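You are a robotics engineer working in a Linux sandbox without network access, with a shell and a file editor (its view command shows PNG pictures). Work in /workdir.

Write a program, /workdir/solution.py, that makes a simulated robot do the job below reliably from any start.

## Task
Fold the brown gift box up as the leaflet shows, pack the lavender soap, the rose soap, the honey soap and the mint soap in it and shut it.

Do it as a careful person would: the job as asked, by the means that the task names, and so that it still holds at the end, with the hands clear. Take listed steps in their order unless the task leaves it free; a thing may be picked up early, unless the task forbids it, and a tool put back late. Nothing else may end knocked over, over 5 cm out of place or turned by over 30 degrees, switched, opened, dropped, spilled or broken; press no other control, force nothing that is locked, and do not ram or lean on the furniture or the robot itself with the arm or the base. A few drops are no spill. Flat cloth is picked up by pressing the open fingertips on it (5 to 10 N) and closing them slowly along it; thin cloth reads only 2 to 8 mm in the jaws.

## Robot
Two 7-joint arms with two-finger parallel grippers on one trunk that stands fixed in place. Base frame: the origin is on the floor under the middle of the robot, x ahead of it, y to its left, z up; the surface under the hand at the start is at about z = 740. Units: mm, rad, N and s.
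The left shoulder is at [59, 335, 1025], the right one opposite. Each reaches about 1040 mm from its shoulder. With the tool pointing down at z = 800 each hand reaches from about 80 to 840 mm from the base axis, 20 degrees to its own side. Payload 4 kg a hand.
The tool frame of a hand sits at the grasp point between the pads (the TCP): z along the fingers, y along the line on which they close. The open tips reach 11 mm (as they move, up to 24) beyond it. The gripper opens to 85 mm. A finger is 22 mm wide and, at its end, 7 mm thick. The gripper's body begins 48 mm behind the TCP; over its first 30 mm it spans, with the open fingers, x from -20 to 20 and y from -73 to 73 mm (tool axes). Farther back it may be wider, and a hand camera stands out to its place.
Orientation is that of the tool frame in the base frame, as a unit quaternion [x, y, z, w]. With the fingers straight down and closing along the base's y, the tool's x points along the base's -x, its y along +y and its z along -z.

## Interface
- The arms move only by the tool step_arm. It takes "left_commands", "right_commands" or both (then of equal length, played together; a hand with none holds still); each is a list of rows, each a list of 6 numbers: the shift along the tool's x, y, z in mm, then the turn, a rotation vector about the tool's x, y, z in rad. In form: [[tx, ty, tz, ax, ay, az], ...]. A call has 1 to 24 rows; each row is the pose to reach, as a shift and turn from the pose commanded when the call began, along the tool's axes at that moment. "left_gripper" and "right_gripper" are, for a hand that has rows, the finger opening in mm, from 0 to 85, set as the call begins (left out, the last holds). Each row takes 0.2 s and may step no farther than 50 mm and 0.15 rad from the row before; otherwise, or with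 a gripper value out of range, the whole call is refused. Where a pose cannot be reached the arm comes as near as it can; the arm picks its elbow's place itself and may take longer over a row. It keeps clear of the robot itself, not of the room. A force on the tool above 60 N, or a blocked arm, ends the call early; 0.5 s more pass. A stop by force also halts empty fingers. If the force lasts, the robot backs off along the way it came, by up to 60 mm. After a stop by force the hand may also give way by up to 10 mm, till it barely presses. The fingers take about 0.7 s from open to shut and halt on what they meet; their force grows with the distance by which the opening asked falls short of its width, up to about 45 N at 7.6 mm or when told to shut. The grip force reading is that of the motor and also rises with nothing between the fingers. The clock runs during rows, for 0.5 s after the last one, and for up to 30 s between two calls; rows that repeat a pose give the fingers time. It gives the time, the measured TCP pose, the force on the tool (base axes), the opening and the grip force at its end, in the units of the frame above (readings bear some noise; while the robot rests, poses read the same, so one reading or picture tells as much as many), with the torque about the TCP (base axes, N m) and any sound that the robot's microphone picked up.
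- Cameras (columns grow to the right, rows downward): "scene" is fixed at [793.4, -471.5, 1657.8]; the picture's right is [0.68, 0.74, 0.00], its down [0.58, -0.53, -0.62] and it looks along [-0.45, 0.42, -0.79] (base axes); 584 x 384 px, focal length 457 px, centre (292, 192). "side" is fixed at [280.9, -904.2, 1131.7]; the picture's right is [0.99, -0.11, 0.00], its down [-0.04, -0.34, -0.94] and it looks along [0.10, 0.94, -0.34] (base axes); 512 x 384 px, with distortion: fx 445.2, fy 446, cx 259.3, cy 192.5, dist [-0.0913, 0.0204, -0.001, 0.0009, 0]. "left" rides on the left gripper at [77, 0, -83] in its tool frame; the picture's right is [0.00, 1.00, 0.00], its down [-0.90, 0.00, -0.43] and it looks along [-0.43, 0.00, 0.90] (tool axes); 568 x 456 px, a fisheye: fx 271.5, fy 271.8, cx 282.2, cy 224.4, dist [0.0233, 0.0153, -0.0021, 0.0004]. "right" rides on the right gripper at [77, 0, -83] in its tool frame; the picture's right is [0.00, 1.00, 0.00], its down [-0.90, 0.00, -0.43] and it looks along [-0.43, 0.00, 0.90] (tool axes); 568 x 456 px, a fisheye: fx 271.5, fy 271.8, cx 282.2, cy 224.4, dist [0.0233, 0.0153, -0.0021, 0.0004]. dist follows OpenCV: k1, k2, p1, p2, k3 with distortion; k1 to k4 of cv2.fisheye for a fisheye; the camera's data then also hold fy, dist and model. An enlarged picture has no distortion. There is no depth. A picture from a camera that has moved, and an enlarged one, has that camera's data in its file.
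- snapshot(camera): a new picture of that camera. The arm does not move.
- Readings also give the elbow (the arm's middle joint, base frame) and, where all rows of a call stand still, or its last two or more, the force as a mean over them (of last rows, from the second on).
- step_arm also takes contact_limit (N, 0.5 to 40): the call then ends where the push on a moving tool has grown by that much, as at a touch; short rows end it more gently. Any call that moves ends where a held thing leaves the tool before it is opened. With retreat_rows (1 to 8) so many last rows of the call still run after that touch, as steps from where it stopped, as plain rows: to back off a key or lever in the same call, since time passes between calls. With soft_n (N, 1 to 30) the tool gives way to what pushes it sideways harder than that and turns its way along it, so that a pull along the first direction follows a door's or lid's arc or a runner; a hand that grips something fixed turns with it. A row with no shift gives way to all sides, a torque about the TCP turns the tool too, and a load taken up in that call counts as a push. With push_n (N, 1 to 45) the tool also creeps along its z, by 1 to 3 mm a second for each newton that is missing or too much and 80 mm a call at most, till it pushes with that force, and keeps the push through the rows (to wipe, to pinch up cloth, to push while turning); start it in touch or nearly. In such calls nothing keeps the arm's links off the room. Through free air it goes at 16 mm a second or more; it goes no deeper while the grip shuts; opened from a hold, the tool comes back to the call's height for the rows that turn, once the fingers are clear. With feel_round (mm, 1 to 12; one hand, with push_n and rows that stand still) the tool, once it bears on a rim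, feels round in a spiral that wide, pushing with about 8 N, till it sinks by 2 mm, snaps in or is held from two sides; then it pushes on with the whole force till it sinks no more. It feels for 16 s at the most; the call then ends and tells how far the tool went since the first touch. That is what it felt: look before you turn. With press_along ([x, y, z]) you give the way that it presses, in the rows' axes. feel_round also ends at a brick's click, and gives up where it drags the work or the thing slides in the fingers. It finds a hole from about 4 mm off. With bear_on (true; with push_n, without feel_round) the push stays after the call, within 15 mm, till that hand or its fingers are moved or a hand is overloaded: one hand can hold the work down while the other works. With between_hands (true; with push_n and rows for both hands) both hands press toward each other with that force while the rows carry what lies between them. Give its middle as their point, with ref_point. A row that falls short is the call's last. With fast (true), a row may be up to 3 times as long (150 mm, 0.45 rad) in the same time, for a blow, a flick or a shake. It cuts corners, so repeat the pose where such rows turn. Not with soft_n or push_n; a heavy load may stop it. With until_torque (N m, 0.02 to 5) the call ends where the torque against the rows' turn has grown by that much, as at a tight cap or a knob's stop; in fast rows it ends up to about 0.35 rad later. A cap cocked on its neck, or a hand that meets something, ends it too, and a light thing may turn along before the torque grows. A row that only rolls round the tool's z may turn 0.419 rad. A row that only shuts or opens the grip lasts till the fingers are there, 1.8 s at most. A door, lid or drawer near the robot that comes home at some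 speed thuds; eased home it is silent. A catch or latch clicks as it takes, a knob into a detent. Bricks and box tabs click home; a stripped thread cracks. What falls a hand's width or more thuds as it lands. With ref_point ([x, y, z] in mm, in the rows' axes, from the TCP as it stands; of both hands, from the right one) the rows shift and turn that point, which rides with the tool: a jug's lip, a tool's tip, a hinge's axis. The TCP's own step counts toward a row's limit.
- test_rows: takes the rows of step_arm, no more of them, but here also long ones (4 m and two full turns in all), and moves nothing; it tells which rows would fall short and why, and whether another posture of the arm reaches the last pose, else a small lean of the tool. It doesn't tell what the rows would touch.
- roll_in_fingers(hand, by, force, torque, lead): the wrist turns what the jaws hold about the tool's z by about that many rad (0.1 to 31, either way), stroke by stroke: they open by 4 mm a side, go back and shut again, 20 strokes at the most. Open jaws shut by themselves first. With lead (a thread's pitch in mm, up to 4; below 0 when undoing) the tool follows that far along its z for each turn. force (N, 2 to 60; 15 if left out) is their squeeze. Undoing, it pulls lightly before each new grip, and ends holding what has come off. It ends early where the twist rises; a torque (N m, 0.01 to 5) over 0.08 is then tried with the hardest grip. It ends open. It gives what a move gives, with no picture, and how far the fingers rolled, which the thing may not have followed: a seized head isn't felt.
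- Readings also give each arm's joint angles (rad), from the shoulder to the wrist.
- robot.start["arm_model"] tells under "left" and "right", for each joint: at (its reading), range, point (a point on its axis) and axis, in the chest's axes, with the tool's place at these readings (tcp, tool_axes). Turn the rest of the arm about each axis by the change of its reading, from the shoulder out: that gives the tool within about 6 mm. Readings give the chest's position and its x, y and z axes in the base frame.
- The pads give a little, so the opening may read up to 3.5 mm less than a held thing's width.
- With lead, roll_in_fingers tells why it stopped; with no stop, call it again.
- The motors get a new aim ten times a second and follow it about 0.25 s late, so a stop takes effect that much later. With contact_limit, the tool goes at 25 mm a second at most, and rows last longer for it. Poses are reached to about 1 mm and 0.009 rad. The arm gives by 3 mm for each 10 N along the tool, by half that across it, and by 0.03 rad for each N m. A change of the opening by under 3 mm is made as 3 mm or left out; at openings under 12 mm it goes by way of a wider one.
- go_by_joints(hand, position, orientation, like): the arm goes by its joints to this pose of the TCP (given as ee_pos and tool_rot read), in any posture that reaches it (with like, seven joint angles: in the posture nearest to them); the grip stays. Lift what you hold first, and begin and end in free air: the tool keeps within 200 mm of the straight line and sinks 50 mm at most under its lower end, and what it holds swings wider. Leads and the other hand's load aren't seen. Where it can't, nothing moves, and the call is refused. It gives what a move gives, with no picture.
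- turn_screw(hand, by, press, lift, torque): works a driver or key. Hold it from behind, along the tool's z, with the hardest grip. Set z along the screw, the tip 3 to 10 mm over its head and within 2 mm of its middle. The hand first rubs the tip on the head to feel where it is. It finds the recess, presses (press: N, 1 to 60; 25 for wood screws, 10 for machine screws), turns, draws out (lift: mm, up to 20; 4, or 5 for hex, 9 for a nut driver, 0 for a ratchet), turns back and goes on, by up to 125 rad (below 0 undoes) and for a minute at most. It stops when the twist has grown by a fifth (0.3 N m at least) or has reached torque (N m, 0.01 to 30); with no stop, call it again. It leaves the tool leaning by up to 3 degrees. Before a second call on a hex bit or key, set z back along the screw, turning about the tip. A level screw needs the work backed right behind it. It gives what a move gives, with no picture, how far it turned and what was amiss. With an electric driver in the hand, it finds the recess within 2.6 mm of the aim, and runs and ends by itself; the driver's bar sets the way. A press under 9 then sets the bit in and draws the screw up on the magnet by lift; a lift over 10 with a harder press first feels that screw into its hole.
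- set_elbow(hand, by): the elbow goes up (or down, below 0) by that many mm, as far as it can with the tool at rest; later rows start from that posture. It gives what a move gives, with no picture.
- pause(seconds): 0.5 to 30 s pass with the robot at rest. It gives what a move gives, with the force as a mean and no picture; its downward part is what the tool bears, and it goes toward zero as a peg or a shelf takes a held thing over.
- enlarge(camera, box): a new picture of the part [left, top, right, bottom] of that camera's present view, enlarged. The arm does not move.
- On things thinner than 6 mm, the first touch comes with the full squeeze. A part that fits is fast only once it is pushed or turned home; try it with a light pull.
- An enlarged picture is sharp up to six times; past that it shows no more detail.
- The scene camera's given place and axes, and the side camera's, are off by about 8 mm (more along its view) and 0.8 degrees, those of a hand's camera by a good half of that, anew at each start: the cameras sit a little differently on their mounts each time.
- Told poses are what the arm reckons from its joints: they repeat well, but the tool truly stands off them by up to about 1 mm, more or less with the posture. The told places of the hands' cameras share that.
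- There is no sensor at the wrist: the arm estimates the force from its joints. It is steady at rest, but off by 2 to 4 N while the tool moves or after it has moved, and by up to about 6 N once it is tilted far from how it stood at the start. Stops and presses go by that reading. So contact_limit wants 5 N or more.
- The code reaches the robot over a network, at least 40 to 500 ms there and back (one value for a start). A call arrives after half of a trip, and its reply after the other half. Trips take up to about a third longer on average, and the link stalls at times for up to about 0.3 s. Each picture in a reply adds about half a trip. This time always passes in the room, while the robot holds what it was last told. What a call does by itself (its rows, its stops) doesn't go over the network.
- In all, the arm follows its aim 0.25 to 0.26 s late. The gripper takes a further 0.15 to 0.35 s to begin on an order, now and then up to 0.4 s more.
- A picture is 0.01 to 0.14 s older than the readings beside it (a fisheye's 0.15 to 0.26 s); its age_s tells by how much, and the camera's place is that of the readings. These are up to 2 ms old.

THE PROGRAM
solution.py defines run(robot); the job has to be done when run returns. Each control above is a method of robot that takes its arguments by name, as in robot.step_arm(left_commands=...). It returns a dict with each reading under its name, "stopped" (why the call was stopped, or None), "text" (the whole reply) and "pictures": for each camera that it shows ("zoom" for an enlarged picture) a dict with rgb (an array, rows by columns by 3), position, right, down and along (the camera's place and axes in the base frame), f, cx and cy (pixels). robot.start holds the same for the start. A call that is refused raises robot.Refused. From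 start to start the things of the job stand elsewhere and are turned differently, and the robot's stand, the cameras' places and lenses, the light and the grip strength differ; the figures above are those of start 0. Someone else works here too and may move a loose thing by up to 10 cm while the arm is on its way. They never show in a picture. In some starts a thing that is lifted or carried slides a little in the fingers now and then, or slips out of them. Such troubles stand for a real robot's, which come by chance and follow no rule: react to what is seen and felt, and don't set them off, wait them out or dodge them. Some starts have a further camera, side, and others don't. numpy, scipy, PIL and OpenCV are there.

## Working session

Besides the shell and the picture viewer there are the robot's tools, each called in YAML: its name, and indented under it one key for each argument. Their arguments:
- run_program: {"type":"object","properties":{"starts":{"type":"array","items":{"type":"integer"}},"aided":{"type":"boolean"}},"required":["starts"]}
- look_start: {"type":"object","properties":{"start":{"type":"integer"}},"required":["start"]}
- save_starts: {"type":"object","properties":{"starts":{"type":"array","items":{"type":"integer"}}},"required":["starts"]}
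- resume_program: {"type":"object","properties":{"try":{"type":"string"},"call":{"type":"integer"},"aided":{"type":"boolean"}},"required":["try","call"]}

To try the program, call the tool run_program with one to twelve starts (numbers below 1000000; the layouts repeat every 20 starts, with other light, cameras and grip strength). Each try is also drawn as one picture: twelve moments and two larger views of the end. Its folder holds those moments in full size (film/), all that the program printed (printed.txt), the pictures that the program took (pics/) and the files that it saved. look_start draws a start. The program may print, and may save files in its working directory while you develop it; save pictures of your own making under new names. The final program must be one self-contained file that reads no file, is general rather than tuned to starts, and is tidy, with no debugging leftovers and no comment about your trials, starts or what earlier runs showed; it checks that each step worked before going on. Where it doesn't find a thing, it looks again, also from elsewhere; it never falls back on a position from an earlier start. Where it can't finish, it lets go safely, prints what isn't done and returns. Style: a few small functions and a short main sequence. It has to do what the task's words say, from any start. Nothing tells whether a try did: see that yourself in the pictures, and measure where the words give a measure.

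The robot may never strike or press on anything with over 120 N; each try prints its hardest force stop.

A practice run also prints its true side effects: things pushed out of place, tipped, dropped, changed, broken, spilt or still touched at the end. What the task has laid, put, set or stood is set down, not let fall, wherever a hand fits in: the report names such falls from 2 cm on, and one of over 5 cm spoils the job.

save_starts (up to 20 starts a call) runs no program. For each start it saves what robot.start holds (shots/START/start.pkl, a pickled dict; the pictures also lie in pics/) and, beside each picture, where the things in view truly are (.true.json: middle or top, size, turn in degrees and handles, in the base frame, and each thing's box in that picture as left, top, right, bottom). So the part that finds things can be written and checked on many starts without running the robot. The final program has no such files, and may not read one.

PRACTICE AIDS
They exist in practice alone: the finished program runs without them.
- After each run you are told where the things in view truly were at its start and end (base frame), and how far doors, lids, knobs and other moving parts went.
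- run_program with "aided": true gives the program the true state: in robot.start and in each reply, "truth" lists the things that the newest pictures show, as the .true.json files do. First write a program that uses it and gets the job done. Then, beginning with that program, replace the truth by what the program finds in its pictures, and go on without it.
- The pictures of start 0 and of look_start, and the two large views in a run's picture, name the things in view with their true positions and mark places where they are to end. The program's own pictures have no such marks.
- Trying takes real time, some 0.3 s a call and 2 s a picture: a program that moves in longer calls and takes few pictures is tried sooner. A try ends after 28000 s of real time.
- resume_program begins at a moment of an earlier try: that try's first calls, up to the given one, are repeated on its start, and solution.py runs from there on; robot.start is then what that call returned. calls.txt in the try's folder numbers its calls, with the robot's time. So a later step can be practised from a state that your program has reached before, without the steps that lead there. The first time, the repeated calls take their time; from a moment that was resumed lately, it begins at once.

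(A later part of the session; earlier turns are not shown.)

```bash
cd /workdir && cat dev/s_fault.py && cat dev/mk.sh && wc -l solution.py final.py && python -c "import ast;ast.parse(open('solution.py').read())"
```

```text
rng = None; done_faults = set(); MODE = {}
real_lower, real_survey, real_go = lower_soap, survey, Arms.go
def survey(arms):
    global rng
    box, table = real_survey(arms)
    MODE['tip'] = box.place[0] > 545; MODE['box'] = box
    rng = np.random.default_rng(int(abs(box.place[1]) * 100))
    return box, table
def lower_soap(arms, table, name, grasp, at):
    hand = grasp[0]
    if not MODE['tip'] and sys._getframe(1).f_code.co_name == 'pack_soap' and name not in done_faults:
        done_faults.add(name)
        pose = at(111); box = MODE['box']
        y = rng.choice([-78, 76]) + rng.uniform(-35, 35) if rng.random() < .6 else rng.uniform(-60, 60)
        pose[:2] = box.world([SLOTS[name][0] + rng.uniform(-15, 15), y, 0])[:2]
        pose[3] += rng.uniform(-35, 0)
        travel(arms, hand, pose, step=30)
        arms.grip(hand, 50); table.fallen.add(name)
        raise Failed(f'TEST drop {name} at {box.local(pose[:3])[:2].round()}')
    return real_lower(arms, table, name, grasp, at)
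def go(self, hand, *way, **k):
    f = sys._getframe(1); names = [x.name for x in __import__('traceback').extract_stack()]
    step = names[names.index('attempt') + 1] if 'attempt' in names else ''
    line = open(f.f_code.co_filename).read().split('\n')[f.f_lineno - 1] if MODE.get('tip') and f.f_code.co_name in ('fold_front', 'raise_back', 'shut_lid') else ''
    if '# tips the' in line and step not in done_faults:
        done_faults.add(step); print('TEST slide in', step)
        real_go(self, hand, *[self.aim[hand]] * 4, grip=13); real_go(self, hand, *way, **k)
        return real_go(self, hand, *[self.aim[hand]] * 5, grip=0)
    if 'on_flap(-100, 98' in line and 'tuck' not in done_faults:
        done_faults.add('tuck'); raise Failed('TEST no tuck')
    return real_go(self, hand, *way, **k)
Arms.go = go
cd /workdir; cat src/p1.py src/p2.py src/p3.py src/p4.py > final.py; cat final.py dev/wrap.py $1 > solution.py; python -c "import solution" && wc -l final.py
  1139 solution.py
  1078 final.py
  2217 total
```

```bash
cd /workdir && cat src/p1.py src/p3.py src/p4.py
```

```text
"""Fold the flat gift box, pack the four soaps in it and shut it.

Lengths are in mm and angles in degrees. The box's own frame has its origin on the table under the
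middle of the bottom panel, x towards the robot, y towards the lid and z up.
"""
import re
from contextlib import suppress
from copy import deepcopy
from functools import partial

import cv2
import numpy as np
from scipy.ndimage import distance_transform_edt, map_coordinates
from scipy.optimize import least_squares
from scipy.spatial import KDTree
from scipy.spatial.transform import Rotation

TABLE = 740.0
UP = np.array([0.0, 0.0, 1.0])
SPIN = {"left": 1, "right": -1}  # the side of each hand, and the way that its wrist unwinds
LAST_TURN = 283  # the wrist's stop lies just beyond this
SIDES = {"near": 1, "far": -1}  # the sign of x at the two sides of the box
BARE, CARD = 0.08, 0.17  # the redness below which a pixel is table, and above which it is card
SOAP_SEEN = 0.14  # the least score of a true match in up to six pictures; more of them drown false ones
SOAPS = {  # redness, blueness and brightness relative to the table, and how much they vary
    "lavender": ((0.26, 0.35, 0.0), (0.1, 0.11, 0.3)),
    "rose": ((0.36, 0.13, 0.13), (0.11, 0.08, 0.3)),
    "honey": ((0.18, -0.44, 0.24), (0.11, 0.17, 0.3)),
    "mint": ((-0.04, -0.1, 0.26), (0.055, 0.05, 0.2))}
LIES = ((55, 40, 19), (55, 19, 41), (40, 19, 56))  # a soap's length, width and height: flat, on its side, on end
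SLOTS = dict(zip(SOAPS, ((28.5, -30), (28.5, 33), (-28.5, -30), (-28.5, 33))))  # where they go in the box


class Failed(Exception):
    """A step did not work."""


# ---------------------------------------------------------------- the arms

def cos_sin(angle):
    return np.array([np.cos(np.radians(angle)), np.sin(np.radians(angle))])


def other_hand(hand):
    return "right" if hand == "left" else "left"


def tip_reach(gap):
    """How far the fingertips reach beyond the TCP at this opening."""
    return np.sqrt(57.5 ** 2 - (gap / 2 - 5.5) ** 2) - 33


def rotation(hand, pose):
    """The tool's rotation at a pose [x, y, z, turn, tilt about x, tilt about y] of the base frame.

    Untilted, the fingers point down; the camera faces the robot at turn 0 and its own side at 270.
    """
    tilt = Rotation.from_rotvec([*pose[4:], 0], degrees=True)
    return tilt * Rotation.from_euler("z", SPIN[hand] * pose[3], degrees=True) * Rotation.from_quat([0, 1, 0, 0])


def upright(x, y, height, turn=270):
    return np.array([x, y, TABLE + height, turn, 0, 0])


class Arms:
    """Moves the two hands from pose to pose."""

    def __init__(self, robot):
        self.robot = robot
        self.reading = robot.start
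        self.aim = {hand: self.pose(hand) for hand in SPIN}
        self.clicks = 0
        self.mount = {hand: np.zeros(6) for hand in SPIN}  # how far each camera is off its told place

    def pose(self, hand):
        """The measured pose; the last joint tells how far the wrist is wound up."""
        tool = Rotation.from_quat(self.reading[hand + "_tool_rot"])
        tilt = Rotation.align_vectors(tool.apply(UP), -UP)[0]
        x, y, _ = (tilt.inv() * tool).apply([-1, 0, 0])
        turn = SPIN[hand] * np.degrees(np.arctan2(y, x))
        turn += 360 * round((150 - np.degrees(self.reading[hand + "_joint angles"][6]) - turn) / 360)
        return np.r_[self.reading[hand + "_ee_pos"], turn, tilt.as_rotvec(degrees=True)[:2]]

    def push(self, hand):
        """How hard the hand bears down."""
        return self.reading[hand + "_ft_force"][2]

    def drag(self, hand):
        """How hard it pushes sideways."""
        return np.linalg.norm(self.reading[hand + "_ft_force"][:2])

    def gap(self, hand):
        return self.reading[hand + "_finger_gap"]

    def holds_card(self, hand):
        return 1 < self.gap(hand) < 12

    def rows(self, hand, way, step):
        """Cut a way into poses that lie a step apart at the most."""
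        poses = []
        for start, end in zip([self.aim[hand], *way], way):
            change = end - start
            steps = max(np.linalg.norm(change[:3]) / step, np.linalg.norm(change[3:]) / 8.2, 1)
            poses += list(np.linspace(start, end, int(np.ceil(steps)) + 1)[1:])
        return poses

    def play(self, rows, options):
        """One call of step_arm; gives the number of the row at which it ended."""
        for hand, poses in rows.items():
            back = rotation(hand, self.aim[hand]).inv()
            options[hand + "_commands"] = [
                np.r_[back.apply(p[:3] - self.aim[hand][:3]), (back * rotation(hand, p)).as_rotvec()].tolist()
                for p in poses]
        self.reading = self.robot.step_arm(**options)
        text = self.reading["text"]
        self.clicks += text.count("click")
        cut_short = re.search(r"(?:stopped in|the arm can:) row (\d+)", text)
        done = int(cut_short[1]) if cut_short else max(map(len, rows.values()))
        for hand in SPIN:
            if self.reading["stopped"] or hand + " hand out of reach" in text:
                self.aim[hand] = self.pose(hand)
            elif hand in rows:
                self.aim[hand] = rows[hand][done - 1]
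        return done

    def move(self, ways, step=40, grip=None, **limits):
        """Move one hand or both along their ways; raises Failed where they meet something hard."""
        rows = {hand: self.rows(hand, way, step) for hand, way in ways.items()}
        count = max(map(len, rows.values()))
        rows = {hand: poses + poses[-1:] * (count - len(poses)) for hand, poses in rows.items()}
        idle = {hand: [aim] for hand, aim in self.aim.items() if hand not in ways}
        options = {hand + "_gripper": float(grip) for hand in ways if grip is not None} | limits
        done = self.play({hand: poses[:24] for hand, poses in rows.items()}, options)
        stop = self.reading["stopped"]
        if stop and "left the tool" not in stop:
            raise Failed(stop)
        if stop:  # whatever slips off the fingers stops both arms: take both ways up again
            done -= 1
            if idle:
                self.move(idle, 8)
        if done < count:
            self.move({hand: poses[done:] for hand, poses in rows.items()}, step + 1, **limits)

    def go(self, hand, *way, **options):
        self.move({hand: list(way)}, **options)

    def grip(self, hand, gap, pose=None, rows=3):
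        self.go(hand, *[self.aim[hand] if pose is None else pose] * rows, grip=gap)

    def release(self, hand, gap=30):
        """Open the fingers and draw them straight back."""
        self.grip(hand, gap)
        self.go(hand, self.aim[hand] - np.r_[rotation(hand, self.aim[hand]).apply([0, 0, 110]), 0, 0, 0], step=20)

    def touch(self, hand, pose):
        """Move towards a pose until the hand meets something; gives how far short of it the hand stands."""
        self.play({hand: self.rows(hand, [pose], 6)}, {"contact_limit": 12})
        return np.linalg.norm(self.aim[hand][:3] - pose[:3])

    def untwist(self, hand):
        """Swing the shoulder round if it faces backwards, where it would soon meet its stop."""
        joints = np.array(self.reading[hand + "_joint angles"])
        if abs(joints[0]) > np.pi / 2:
            joints[:3] = joints[:3] * (1, -1, 1) - np.sign(joints[:3]) * (np.pi, 0, np.pi)
            with suppress(self.robot.Refused):
                self.reading = self.robot.go_by_joints(hand=hand, position=self.reading[hand + "_ee_pos"],
                                                       orientation=self.reading[hand + "_tool_rot"], like=list(joints))
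                self.aim[hand] = self.pose(hand)

    def above(self, hand, height=110):
        """The hand's pose, raised to this height if it is lower."""
        pose = self.aim[hand].copy()
        pose[2] = max(pose[2], TABLE + height)
        return pose

    def wait(self, seconds):
        self.robot.pause(seconds=seconds)

    def view(self, hand):
        self.wait(0.6)  # for the arm to settle
        return View(self.robot.snapshot(camera=hand)["pictures"][hand], self.mount[hand])


def look_round(arms):
    """Yields pictures of the whole table from both hands; each further round adds some from elsewhere."""
    views = []
    for x in (470, 410, 530):
        for y, height, turn in ((180, 280, 60), (190, 280, 165), (300, 300, 270)):
            arms.move({hand: [upright(x, side * y, height, turn)] for hand, side in SPIN.items()})
            views += [arms.view(hand) for hand in SPIN]
        yield views


def survey(arms):
    """Find the blank and the soaps, and calibrate the cameras on the blank."""
    for views in look_round(arms):
        x, y, turn = search_box(Box("left", (500, 0, 0)), views[-6:], range(-90, 270, 3))
        box = Box("left", (x, y, turn)) if turn < 90 else Box("right", (x, y, turn - 180))
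        if fit_box(box, views[-6:], list(arms.mount.values())):
            table = Table(views, box)
            if len(table.soaps) == len(SOAPS):
                return box, table
    raise Failed("the blank or a soap is not in sight")


def locate(arms, box, hand, y, height=170):
    """Look at the box from above this y of its own, and update its place."""
    last = box.place.copy()
    for x, higher in ((0, 0), (30, 60), (-30, 110)):
        arms.go(hand, arms.above(hand, 130), box.pose(hand, (x, y, height + higher)))
        view = arms.view(hand)
        if fit_box(box, [view]):
            return view
        box.place = last.copy()
        box.place = search_box(box, [view], range(-45, 46, 3)) + last * [0, 0, 1]
        if fit_box(box, [view]):
            return view
        box.place = last.copy()
    raise Failed("the box is not to be made out")


# ---------------------------------------------------------------- folding

def stand_by(arms, box, hand, y):
    arms.go(hand, arms.above(hand, 150), box.pose(hand, (0, y, 150)))


def hold(arms, box, hand, point, lean, look_from, brace=0):
    """Pin the card to the table with one hand's shut fingers, and look where it lies now with the other.

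    With brace, the hand strains that far towards the robot, against a push from there.
    """
    other = other_hand(hand)

    def at(z, strain=0):
        return box.pose(hand, (point[0] + strain, point[1], z - strain / 4), (0, lean * box.end(hand)))

    stand_by(arms, box, other, look_from)
    arms.go(hand, arms.above(hand), at(110), grip=0)
    arms.go(hand, at(30), at(12), step=20)
    arms.go(hand, at(-8), step=5)
    arms.go(hand, at(-8 - np.clip(35 - arms.push(hand), 0, 16) / 2, brace), step=5)
    spot = box.world([*point, 0])
    locate(arms, box, other, look_from)
    if np.linalg.norm(box.world([*point, 0]) - spot) > 20:
        raise Failed("the box has moved")


def let_go(arms, hand):
    pose = arms.aim[hand]
    arms.go(hand, pose + [0, 0, 30, 0, 0, 0], step=6)
    arms.go(hand, arms.above(hand, 130), step=25)


def pry(arms, hand, at, width, gap):
    """Lift a flat panel off the table by the friction of a finger on its edge, far enough to stay up a little."""
    at = partial(at, lean=8 if gap else 2, gap=gap)
    z = -2.3 - 1.4 * (at(1, 0) - at(0, 0))[0]  # the springy arm rises as it pulls, and sinks as it pushes
    arms.go(hand, at(width + 9, 110), at(width + 9, 12), grip=gap)
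    arms.go(hand, at(width + 9, z), step=5)
    for u in width - np.arange(13, 32, 3):
        arms.go(hand, at(u, z), step=5)
        if arms.drag(hand) - 0.6 * max(arms.push(hand) - 3, 0) > 18:  # less its friction on the table
            break
    arc = [(u, z) + (cos_sin(angle) - (1, 0)) * (width - 13, width - 6) for angle in range(10, 61, 10)]
    arms.go(hand, *[at(*point) for point in arc], step=9)
    arms.go(hand, at(*arc[-1] + (20, 0)), at(width + 16, width / 2), at(width + 16, width + 20), step=10)
    arms.grip(hand, 0, at(width + 16, 110), 1)


def crease(arms, hand, at, width, peak, bulge, seconds):
    """Get behind a lifted panel and fold it over to the peak angle, from which it springs back part way."""
    def arc(angle):
        c, s = cos_sin(angle)
        off = bulge * np.clip((135 - angle) / 50, 0, 1)  # the fingers' backs are thicker than their tips
        if angle < 75:
            return at(width * c + off - 5, max(width * s - 15, 2))
        return at((width - 10) * c + (1.5 + off) * s, 2 + (width - 10) * s - 1.5 * c)

    arms.go(hand, at(width + 16, 20), at(width + 12, 2), step=15)
    arms.go(hand, *map(arc, [20, 30, 45, 60, *range(80, peak - 5, 15), peak]), step=8)
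    if seconds:
        arms.wait(seconds)
    arms.go(hand, *map(arc, range(peak - 15, 80, -15)), at(36, width - 7), at(40, 110), step=12)


def side_hand(box):
    """The hand for a side wall: the one that can turn with a skewed blank, else the one that has more elbow room."""
    _, y, skew = box.place
    return "right" if (skew if abs(skew) > 10 else y) > 0 else "left"


def fold_side(arms, box, side):
    hand = side_hand(box) if side == "near" else box.back
    holder, end = other_hand(hand), box.end(hand)
    hold(arms, box, holder, (0, -12 * end), 26, 130 * end, 12 if side == "near" else 0)
    at = box.across(hand, side + " side")
    arms.go(hand, at(60, 120, v=60 * end))
    pry(arms, hand, at, 51.5, 40)
    box.bend({side + " side": 20})
    locate(arms, box, hand, 130 * end)
    arms.go(hand, at(60, 120, v=60 * end))
    v, sway = (35, 3) if side == "near" else (45, 15)
    crease(arms, hand, partial(at, lean=3, v=v * end, sway=sway * end), 51.5, 137, 6, 8)
    box.bend({side + " side": 79})
    let_go(arms, holder)
    check(box, locate(arms, box, hand, 130 * end), {side + " side": 55})


def grip_side(arms, hand, pose):
    arms.grip(hand, 0, pose, 5)
    if not arms.holds_card(hand):
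        raise Failed("the side wall is not between the fingers")


def work_place(box, table):
    """Where both hands reach the whole blank, clear of the table's edge and of what stands behind."""
    nearest = max(table.edge + 146, 420)
    for x in np.linspace(max(nearest, 450), nearest, 7):
        goal = Box(box.front, (x, SPIN[box.front] * np.interp(x, (420, 520), (70, -10)), 0))
        if table.room(goal.footprint()).min() > 55:
            break
    return goal


def slide_way(box, goal):
    """First straighten the blank and draw it in, then shift it along the table."""
    stops = [box.place, [goal.place[0], box.place[1], goal.place[2]], goal.place]
    return [Box(box.front, place) for a, b in zip(stops, stops[1:]) for place in np.linspace(a, b, 5)]


def slide(arms, box, table):
    goal = work_place(box, table)
    clear_way(arms, table, slide_way(box, goal))
    hand = side_hand(box)
    end = box.end(hand)
    stand_by(arms, box, other_hand(hand), -230 * end)
    locate(arms, box, hand, 130 * end)
    arms.go(hand, box.pose(hand, (84, 0, 110), (8, 0), 45), grip=45)
    arms.go(hand, box.pose(hand, (81, 0, 26), (8, 0), 45), step=20)
    grip_side(arms, hand, box.pose(hand, (80.5, 0, 24), (8, 0)))
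    way = slide_way(box, goal)
    arms.move({hand: [step.pose(hand, (80.5, 0, 24), (8, 0)) for step in way],
< truncated lines 345-426 >
    box.bend({"front wall": 90, "wall top": 90, "inner wall": 90, "near side": 90, "far side": 90}, loose=False)
    box.bend({"near front ear": 90, "far front ear": 90})
    locate(arms, box, holder, 130)


def raise_back(arms, box, length, top):
    """With the front hand on the side wall, get under the end of the lid and push the back wall upright."""
    hand, holder = box.back, box.front
    at = box.across(hand, "back wall")

    def wall(y, z, lean=-32, gap=0):
        return box.pose(holder, (76.5, y, z), (0, lean), gap)

    arms.move({hand: [arms.above(hand, 150), at(270, 150, 20), at(265, 16, 35)]}, grip=0)
    arms.go(holder, arms.above(holder), wall(-82, 110, gap=34), grip=34)
    arms.go(holder, wall(-33, 32, gap=34), step=20)
    grip_side(arms, holder, wall(-32, 30))
    arms.go(holder, wall(-38.7, 39, -43), step=5)  # tips the box on its front edge
    arms.go(hand, at(length - 14, 16, 35), step=12)
    arms.go(holder, wall(-32, 28), step=5, contact_limit=15)  # fails if the wall slid in the fingers
    arc = [at(*(length - 14 - angle * box.angles["lid"] / 70) * cos_sin(angle), lean)  # a bent lid gives way
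           for angle, lean in ((15, 36), (30, 42), (45, 48), (60, 42), (75, 32), (top, 22))]
    arms.go(hand, *arc, step=12)
    return at, arc


def fold_back_wall(arms, box):
    """Crease the back wall, which won't stay up before the lid is shut, and lay the lid down again to work on."""
    box.bend({"back wall": 0})
    stand_by(arms, box, box.front, -170)
    locate(arms, box, box.back, 130)
    at, arc = raise_back(arms, box, 246.5, 96)
    box.bend({"back wall": 80})
    check(box, arms.view(box.back), {"back wall": 0})
    arms.go(box.back, *arc[-2:0:-1], at(255, 145, 35), at(200, 235, 15), step=25)
    arms.go(box.back, at(110, 200), at(115, 130), step=25)
    arms.go(box.back, at(100, 50), at(70, 12), at(70, -1), step=10)
    arms.wait(10)
    let_go(arms, box.back)
    arms.release(box.front)


def hold_lid(arms, box, x):
    """The lid is held flat, which tips the tray back a little; so only the lid's part tells the box's place."""
    box.bend({"back wall": 0}, loose=False)
    box.bend({"front wall": 90, "near side": 90, "far side": 90})
    hold(arms, box, box.front, (x, 190), 26, 270)


def fold_flap(arms, box):
    """The flap is creased lightly: pressing on the inner wall is what keeps the lid shut."""
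    hold_lid(arms, box, 0)
    at = box.across(box.back, "flap")
    pry(arms, box.back, at, 43, 0)
    box.bend({"flap": 20})
    locate(arms, box, box.back, 270)
    arms.go(box.back, at(60, 120))
    crease(arms, box.back, partial(at, lean=8), 42.4, 100, 0, 0)
    box.bend({"flap": 48})
    check(box, locate(arms, box, box.back, 270), {"flap": 20})
    box.bend({"flap": 48}, loose=False)
    let_go(arms, box.front)


def fold_wing(arms, box, side):
    """The wings are creased to stand just over upright, so that they go in between the side walls."""
    hold_lid(arms, box, -25 * SIDES[side])
    at = box.across(box.back, side + " wing")
    arms.go(box.back, at(60, 120, v=90))
    pry(arms, box.back, at, 43.5, 40)
    box.bend({side + " wing": 20})
    locate(arms, box, box.back, 270)
    arms.go(box.back, at(60, 120, v=90))
    crease(arms, box.back, partial(at, lean=5, v=35, sway=5 if side == "near" else 18), 43.5, 163, 6, 8)
    box.bend({side + " wing": 96})
    check(box, locate(arms, box, box.back, 270), {side + " wing": 72})
    box.bend({side + " wing": 96}, loose=False)
    let_go(arms, box.front)


def locate_tray(arms, box):
    box.loose = PANELS.keys() - {"bottom", "near side", "far side", "front wall", "wall top"}
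    stand_by(arms, box, box.back, 230)
    return locate(arms, box, box.front, 20)


def shut_lid(arms, box):
    """Swing the lid over, then tuck its flap in behind the inner wall and press it home."""
    hand, pusher = box.front, box.back
    box.bend({"back wall": 10, "lid": min(box.angles["lid"], 35)})
    locate_tray(arms, box)
    at, _ = raise_back(arms, box, 204, 89)
    box.bend({"back wall": 90, "lid": 90, "flap": 90})

    def behind_lid(angle, radius, lean):
        c, s = cos_sin(90 + angle)
        return at(radius * c + 1.5 * s, 52.5 + radius * s - 1.5 * c, lean)

    def on_flap(y, z, lean=0):
        return box.pose(hand, (0, y, z), (0, lean), 64, 180, (0, -32))

    def on_lid(z):
        return box.pose(hand, (0, -50, z), turn=180)

    arms.go(pusher, behind_lid(15, 128, 25), behind_lid(33, 128, 25), step=10)
    arms.release(hand)
    arms.go(hand, box.pose(hand, (0, -200, 190), turn=180), grip=64)
    arms.go(pusher, behind_lid(50, 115, 25), behind_lid(62, 90, 30), step=8)
    arms.go(hand, on_flap(-125, 160, -15), on_flap(-122, 112, -12))
    arms.go(hand, on_flap(-115, 100, -8), step=8)
    arms.go(pusher, at(30, 110, 30), at(25, 42, 25), step=20)
    arms.go(pusher, at(-4, 42, 25), step=6)
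    arms.go(hand, on_flap(-100, 98, -4), on_flap(-88, 92), on_flap(-78, 87), on_flap(-70, 84), on_flap(-66, 83),
            on_flap(-68, 70, -6), on_flap(-71, 60, -10), step=6)
    arms.go(hand, on_flap(-85, 62, -10), on_flap(-90, 130), step=10)
    arms.go(hand, on_lid(130), on_lid(130), on_lid(95), grip=0)
    arms.go(hand, on_lid(50), step=5)
    arms.wait(8)
    arms.go(hand, on_lid(130), step=10)
    arms.go(pusher, at(25, 42, 25), at(30, 130, 25), step=10)
    check(box, locate_tray(arms, box), {"back wall": 0, "lid": 0})
    stand_by(arms, box, hand, -230)
    check(box, locate(arms, box, pusher, 60), {"lid": 78})


# ---------------------------------------------------------------- the soaps

def reach(hand, pose):
    """How far the wrist is from the shoulder."""
    wrist = pose[:3] - rotation(hand, pose).apply([0, 0, 310])
    return np.linalg.norm(wrist - [59, 335 * SPIN[hand], 1025])


def soap_pose(hand, x, y, height, turn, lean):
    """Fingertips at this height over a point, leaning about the line on which they close."""
    tilt = rotation(hand, upright(x, y, 0, turn)).apply([0, lean, 0])
    pose = np.r_[x, y, TABLE + height, turn, tilt[:2]]
    return pose - np.r_[rotation(hand, pose).apply([0, 0, tip_reach(40)]), 0, 0, 0]


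def distance(points, others):
    """From each point to the nearest of the others."""
    return KDTree(others).query(points)[0]


def choose_grasp(table, name):
    """The (hand, turn, lean, width) that suits the soap's place best; upright and across its width if possible."""
    x, y, direction, across, _ = table.soaps[name]
    hand = "left" if y > 0 else "right"
    others = [soap[:2] for other, soap in table.soaps.items() if other != name]
    walls = table.box.footprint(above=12)
    options = []
    for quarter in (0, 1, 2, 3) if across == 40 else (0, 2):
        turn = (SPIN[hand] * direction + 90 * quarter + 40) % 360 - 40
        for lean in (0, -10, 10, -20, 20):
            width, pose = 55 if quarter % 2 else across, soap_pose(hand, x, y, 9, turn, lean)
            spots = pose[:3] + rotation(hand, pose).apply([[0, 55, -60], [0, -55, -60], [85, 0, -100], [0, 0, -250]])
            fingers = [x, y] + rotation(hand, pose).apply([[0, width / 2 + 18, 0], [0, -width / 2 - 18, 0]])[:, :2]
            lacks = [*((25, 25, 35, 65) - table.room(spots)), reach(hand, pose) - 715, 280 - reach(hand, pose),
                     *(45 - distance(fingers, others)), *(25 - distance(fingers, walls)), 2 * (abs(turn - 165) - 115)]
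            options.append((np.maximum(lacks, 0).sum() + abs(lean) / 2 + (width - 40) / 2 + abs(turn - 200) / 100,
                            hand, turn, lean, width))
    return min(options)[1:]


def travel(arms, hand, pose, **options):
    """Go over to a pose along the table's near part, away from what stands at the back."""
    start = arms.above(hand, pose[2] - TABLE)
    corner = (start + pose) / 2
    corner[:2] = (start[0], pose[1]) if start[0] < pose[0] else (pose[0], start[1])
    corner[2] = start[2]
    arms.go(hand, start, corner, pose, **options)


def spread_hands(arms):
    for hand, side in SPIN.items():
        travel(arms, hand, upright(450, 280 * side, 150))


def seek_soap(arms, name):
    """Look for a lost soap on the whole table."""
    spread_hands(arms)
    for views in look_round(arms):
        if place := find_soap(name, views):
            return place
    raise Failed(f"the {name} soap is not in sight")


def spot_soap(arms, table, name, grasp):
    """Look for a soap from right above its last place, then from farther back, as the light may glare on it."""
    (hand, turn, lean, _), (x, y) = grasp, table.soaps[name][:2]
    spread_hands(arms)
    travel(arms, hand, soap_pose(hand, x, y, 120, turn, lean), grip=85)
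    for back in (0, 45, 90):
        arms.go(hand, soap_pose(hand, x - back, y, 75 + back, turn, lean))
        area = 1.25, (x - 150, x + 150), (y - 150, y + 150)
        if place := find_soap(name, [arms.view(hand)], area, LIES if name in table.fallen else LIES[:1]):
            return place
    return None


def approach_soap(arms, table, name):
    """Look at the soap from close by, until it lies as it was last seen; gives the grasp."""
    for _ in range(5):
        hand, turn, lean, width = grasp = choose_grasp(table, name)
        last, place = table.soaps[name], spot_soap(arms, table, name, grasp)
        table.soaps[name] = np.array(place or seek_soap(arms, name))
        change = table.soaps[name] - last
        turned = (change[2] + 90) % 180 - 90
        if place and np.linalg.norm(change[:2]) < 30 and abs(turned) < 30 and not change[3]:
            return hand, turn + SPIN[hand] * turned, lean, width
    raise Failed(f"the {name} soap is not to be made out")


def pick_soap(arms, table, name):
    hand, turn, lean, width = grasp = approach_soap(arms, table, name)
    x, y, _, across, height = table.soaps[name]
    at = partial(soap_pose, hand, x, y, turn=turn, lean=lean)
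    arms.go(hand, at(75), at(62), grip=width + 12, step=15)
    short = arms.touch(hand, at(height - 10))
    if short > 20:
        raise Failed(f"the fingers do not get round the {name} soap")
    if short > 2:  # it may have fallen on another soap
        arms.go(hand, at(height - 6 + short))
    arms.grip(hand, width - 4, rows=5)
    if abs(arms.gap(hand) - width) > 2:
        arms.grip(hand, width + 12, rows=5)
        raise Failed(f"the {name} soap is not in the fingers")
    arms.go(hand, at(120), step=25)
    if across == 40:
        table.fallen.discard(name)
    return grasp


def lower_soap(arms, table, name, grasp, at):
    """Bring the held soap down along the poses at(height of its underside); gives the height where it rests."""
    hand, _, _, width = grasp
    travel(arms, hand, at(111), step=30)
    arms.go(hand, at(60), step=25)
    if arms.gap(hand) < width - 2:
        table.fallen.add(name)
        raise Failed(f"the {name} soap slipped out of the fingers")
    return arms.touch(hand, at(0.5))


def park_soap(arms, table, name, grasp, boxes):
    """Set the held soap down on the nearest free spot that is in easy reach and out of the blank's way.

    One that was taken standing is set down aslant, so that it comes to lie flat.
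    """
    hand, _, lean, width = grasp
    spots = table.grid[::3, ::3, :2].reshape(-1, 2)
    others = [soap[:2] for other, soap in table.soaps.items() if other != name]
    far = np.linalg.norm(spots - [59, 335 * SPIN[hand]], axis=1)
    lacks = [110 - distance(spots, np.vstack([box.footprint() for box in boxes])), 105 - distance(spots, others),
             130 - table.room(spots), table.edge + 60 - spots[:, 0], far - 600, 350 - far,
             np.abs(spots[:, 1] - SPIN[hand] * 320) - 200]
    x, y = spots[np.argmin(np.maximum(lacks, 0).sum(axis=0) + distance(spots, [table.soaps[name][:2]]) / 20)]

    def at(z):
        return soap_pose(hand, x, y, 9 + z, 180, lean) - [0, 0, 0, 0, 36 * SPIN[hand] * (width < 40), 0]

    lower_soap(arms, table, name, grasp, at)
    arms.release(hand, width + 7)
    table.soaps[name] = np.array([x, y, 90 * (width > 40), 40, 19])


def clear_way(arms, table, boxes):
    """Move the soaps that lie too near the blank at any of these places."""
    for name in SOAPS:
        if distance(table.soaps[name][:2], np.vstack([box.footprint() for box in boxes])) < 85:
            park_soap(arms, table, name, pick_soap(arms, table, name), boxes)


def pack_soap(arms, box, table, name):
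    """A soap that can't be taken upright and across its width is first set down where it can."""
    hand, _, lean, width = grasp = pick_soap(arms, table, name)
    if lean or width != 40:
        park_soap(arms, table, name, grasp, [box])
        hand, _, lean, width = grasp = pick_soap(arms, table, name)

    def at(z):
        return box.pose(hand, (*SLOTS[name], 12 + z), gap=40)

    if lean or width != 40 or lower_soap(arms, table, name, grasp, at) > 14:
        park_soap(arms, table, name, grasp, [box])
        raise Failed(f"the {name} soap does not go into its place")
    arms.release(hand, width + 7)
    table.soaps[name] = np.r_[box.world([*SLOTS[name], 0])[:2], box.place[2] + 90, 40, 19]


def pack_soaps(arms, box, table):
    """Bring the soaps one by one, a fallen one first, until the camera sees each at its place."""
    for _ in range(len(SOAPS) + 1):
        view = locate_tray(arms, box)
        missing = [*table.fallen] or [name for name in SOAPS if not is_packed(box, view, name)]
        if not missing:
            return
        pack_soap(arms, box, table, missing[0])
    raise Failed(f"the {missing[0]} soap does not stay in its place")

# ---------------------------------------------------------------- the job

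def withdraw(arms):
    """Let go of the card, and lift both hands."""
    for hand in filter(arms.holds_card, SPIN):
        arms.release(hand)
    arms.move({hand: [arms.above(hand, 130)] for hand in SPIN}, 25)


def attempt(arms, step, *args):
    for left in reversed(range(8)):
        try:
            return step(arms, *args)
        except Failed as trouble:
            print(f"{step.__name__}: {trouble}")
            withdraw(arms)
            if not left:
                raise


def job(arms):
    box, table = survey(arms)
    for hand in SPIN:
        arms.untwist(hand)
    attempt(arms, clear_way, table, slide_way(box, work_place(box, table)))
    attempt(arms, fold_side, box, "near")
    attempt(arms, slide, box, table)
    attempt(arms, fold_side, box, "far")
    for end in ("back", "front"):
        for side in ("far", "near"):
            attempt(arms, fold_ear, box, side, end)
    attempt(arms, fold_front, box)
    attempt(arms, fold_back_wall, box)
    attempt(arms, fold_flap, box)
    for side in SIDES:
        attempt(arms, fold_wing, box, side)
    attempt(arms, pack_soaps, box, table)
    attempt(arms, shut_lid, box)
    spread_hands(arms)


def run(robot):
    arms = Arms(robot)
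    try:
        job(arms)
    except (Failed, robot.Refused) as trouble:
        print("not done:", trouble)
```

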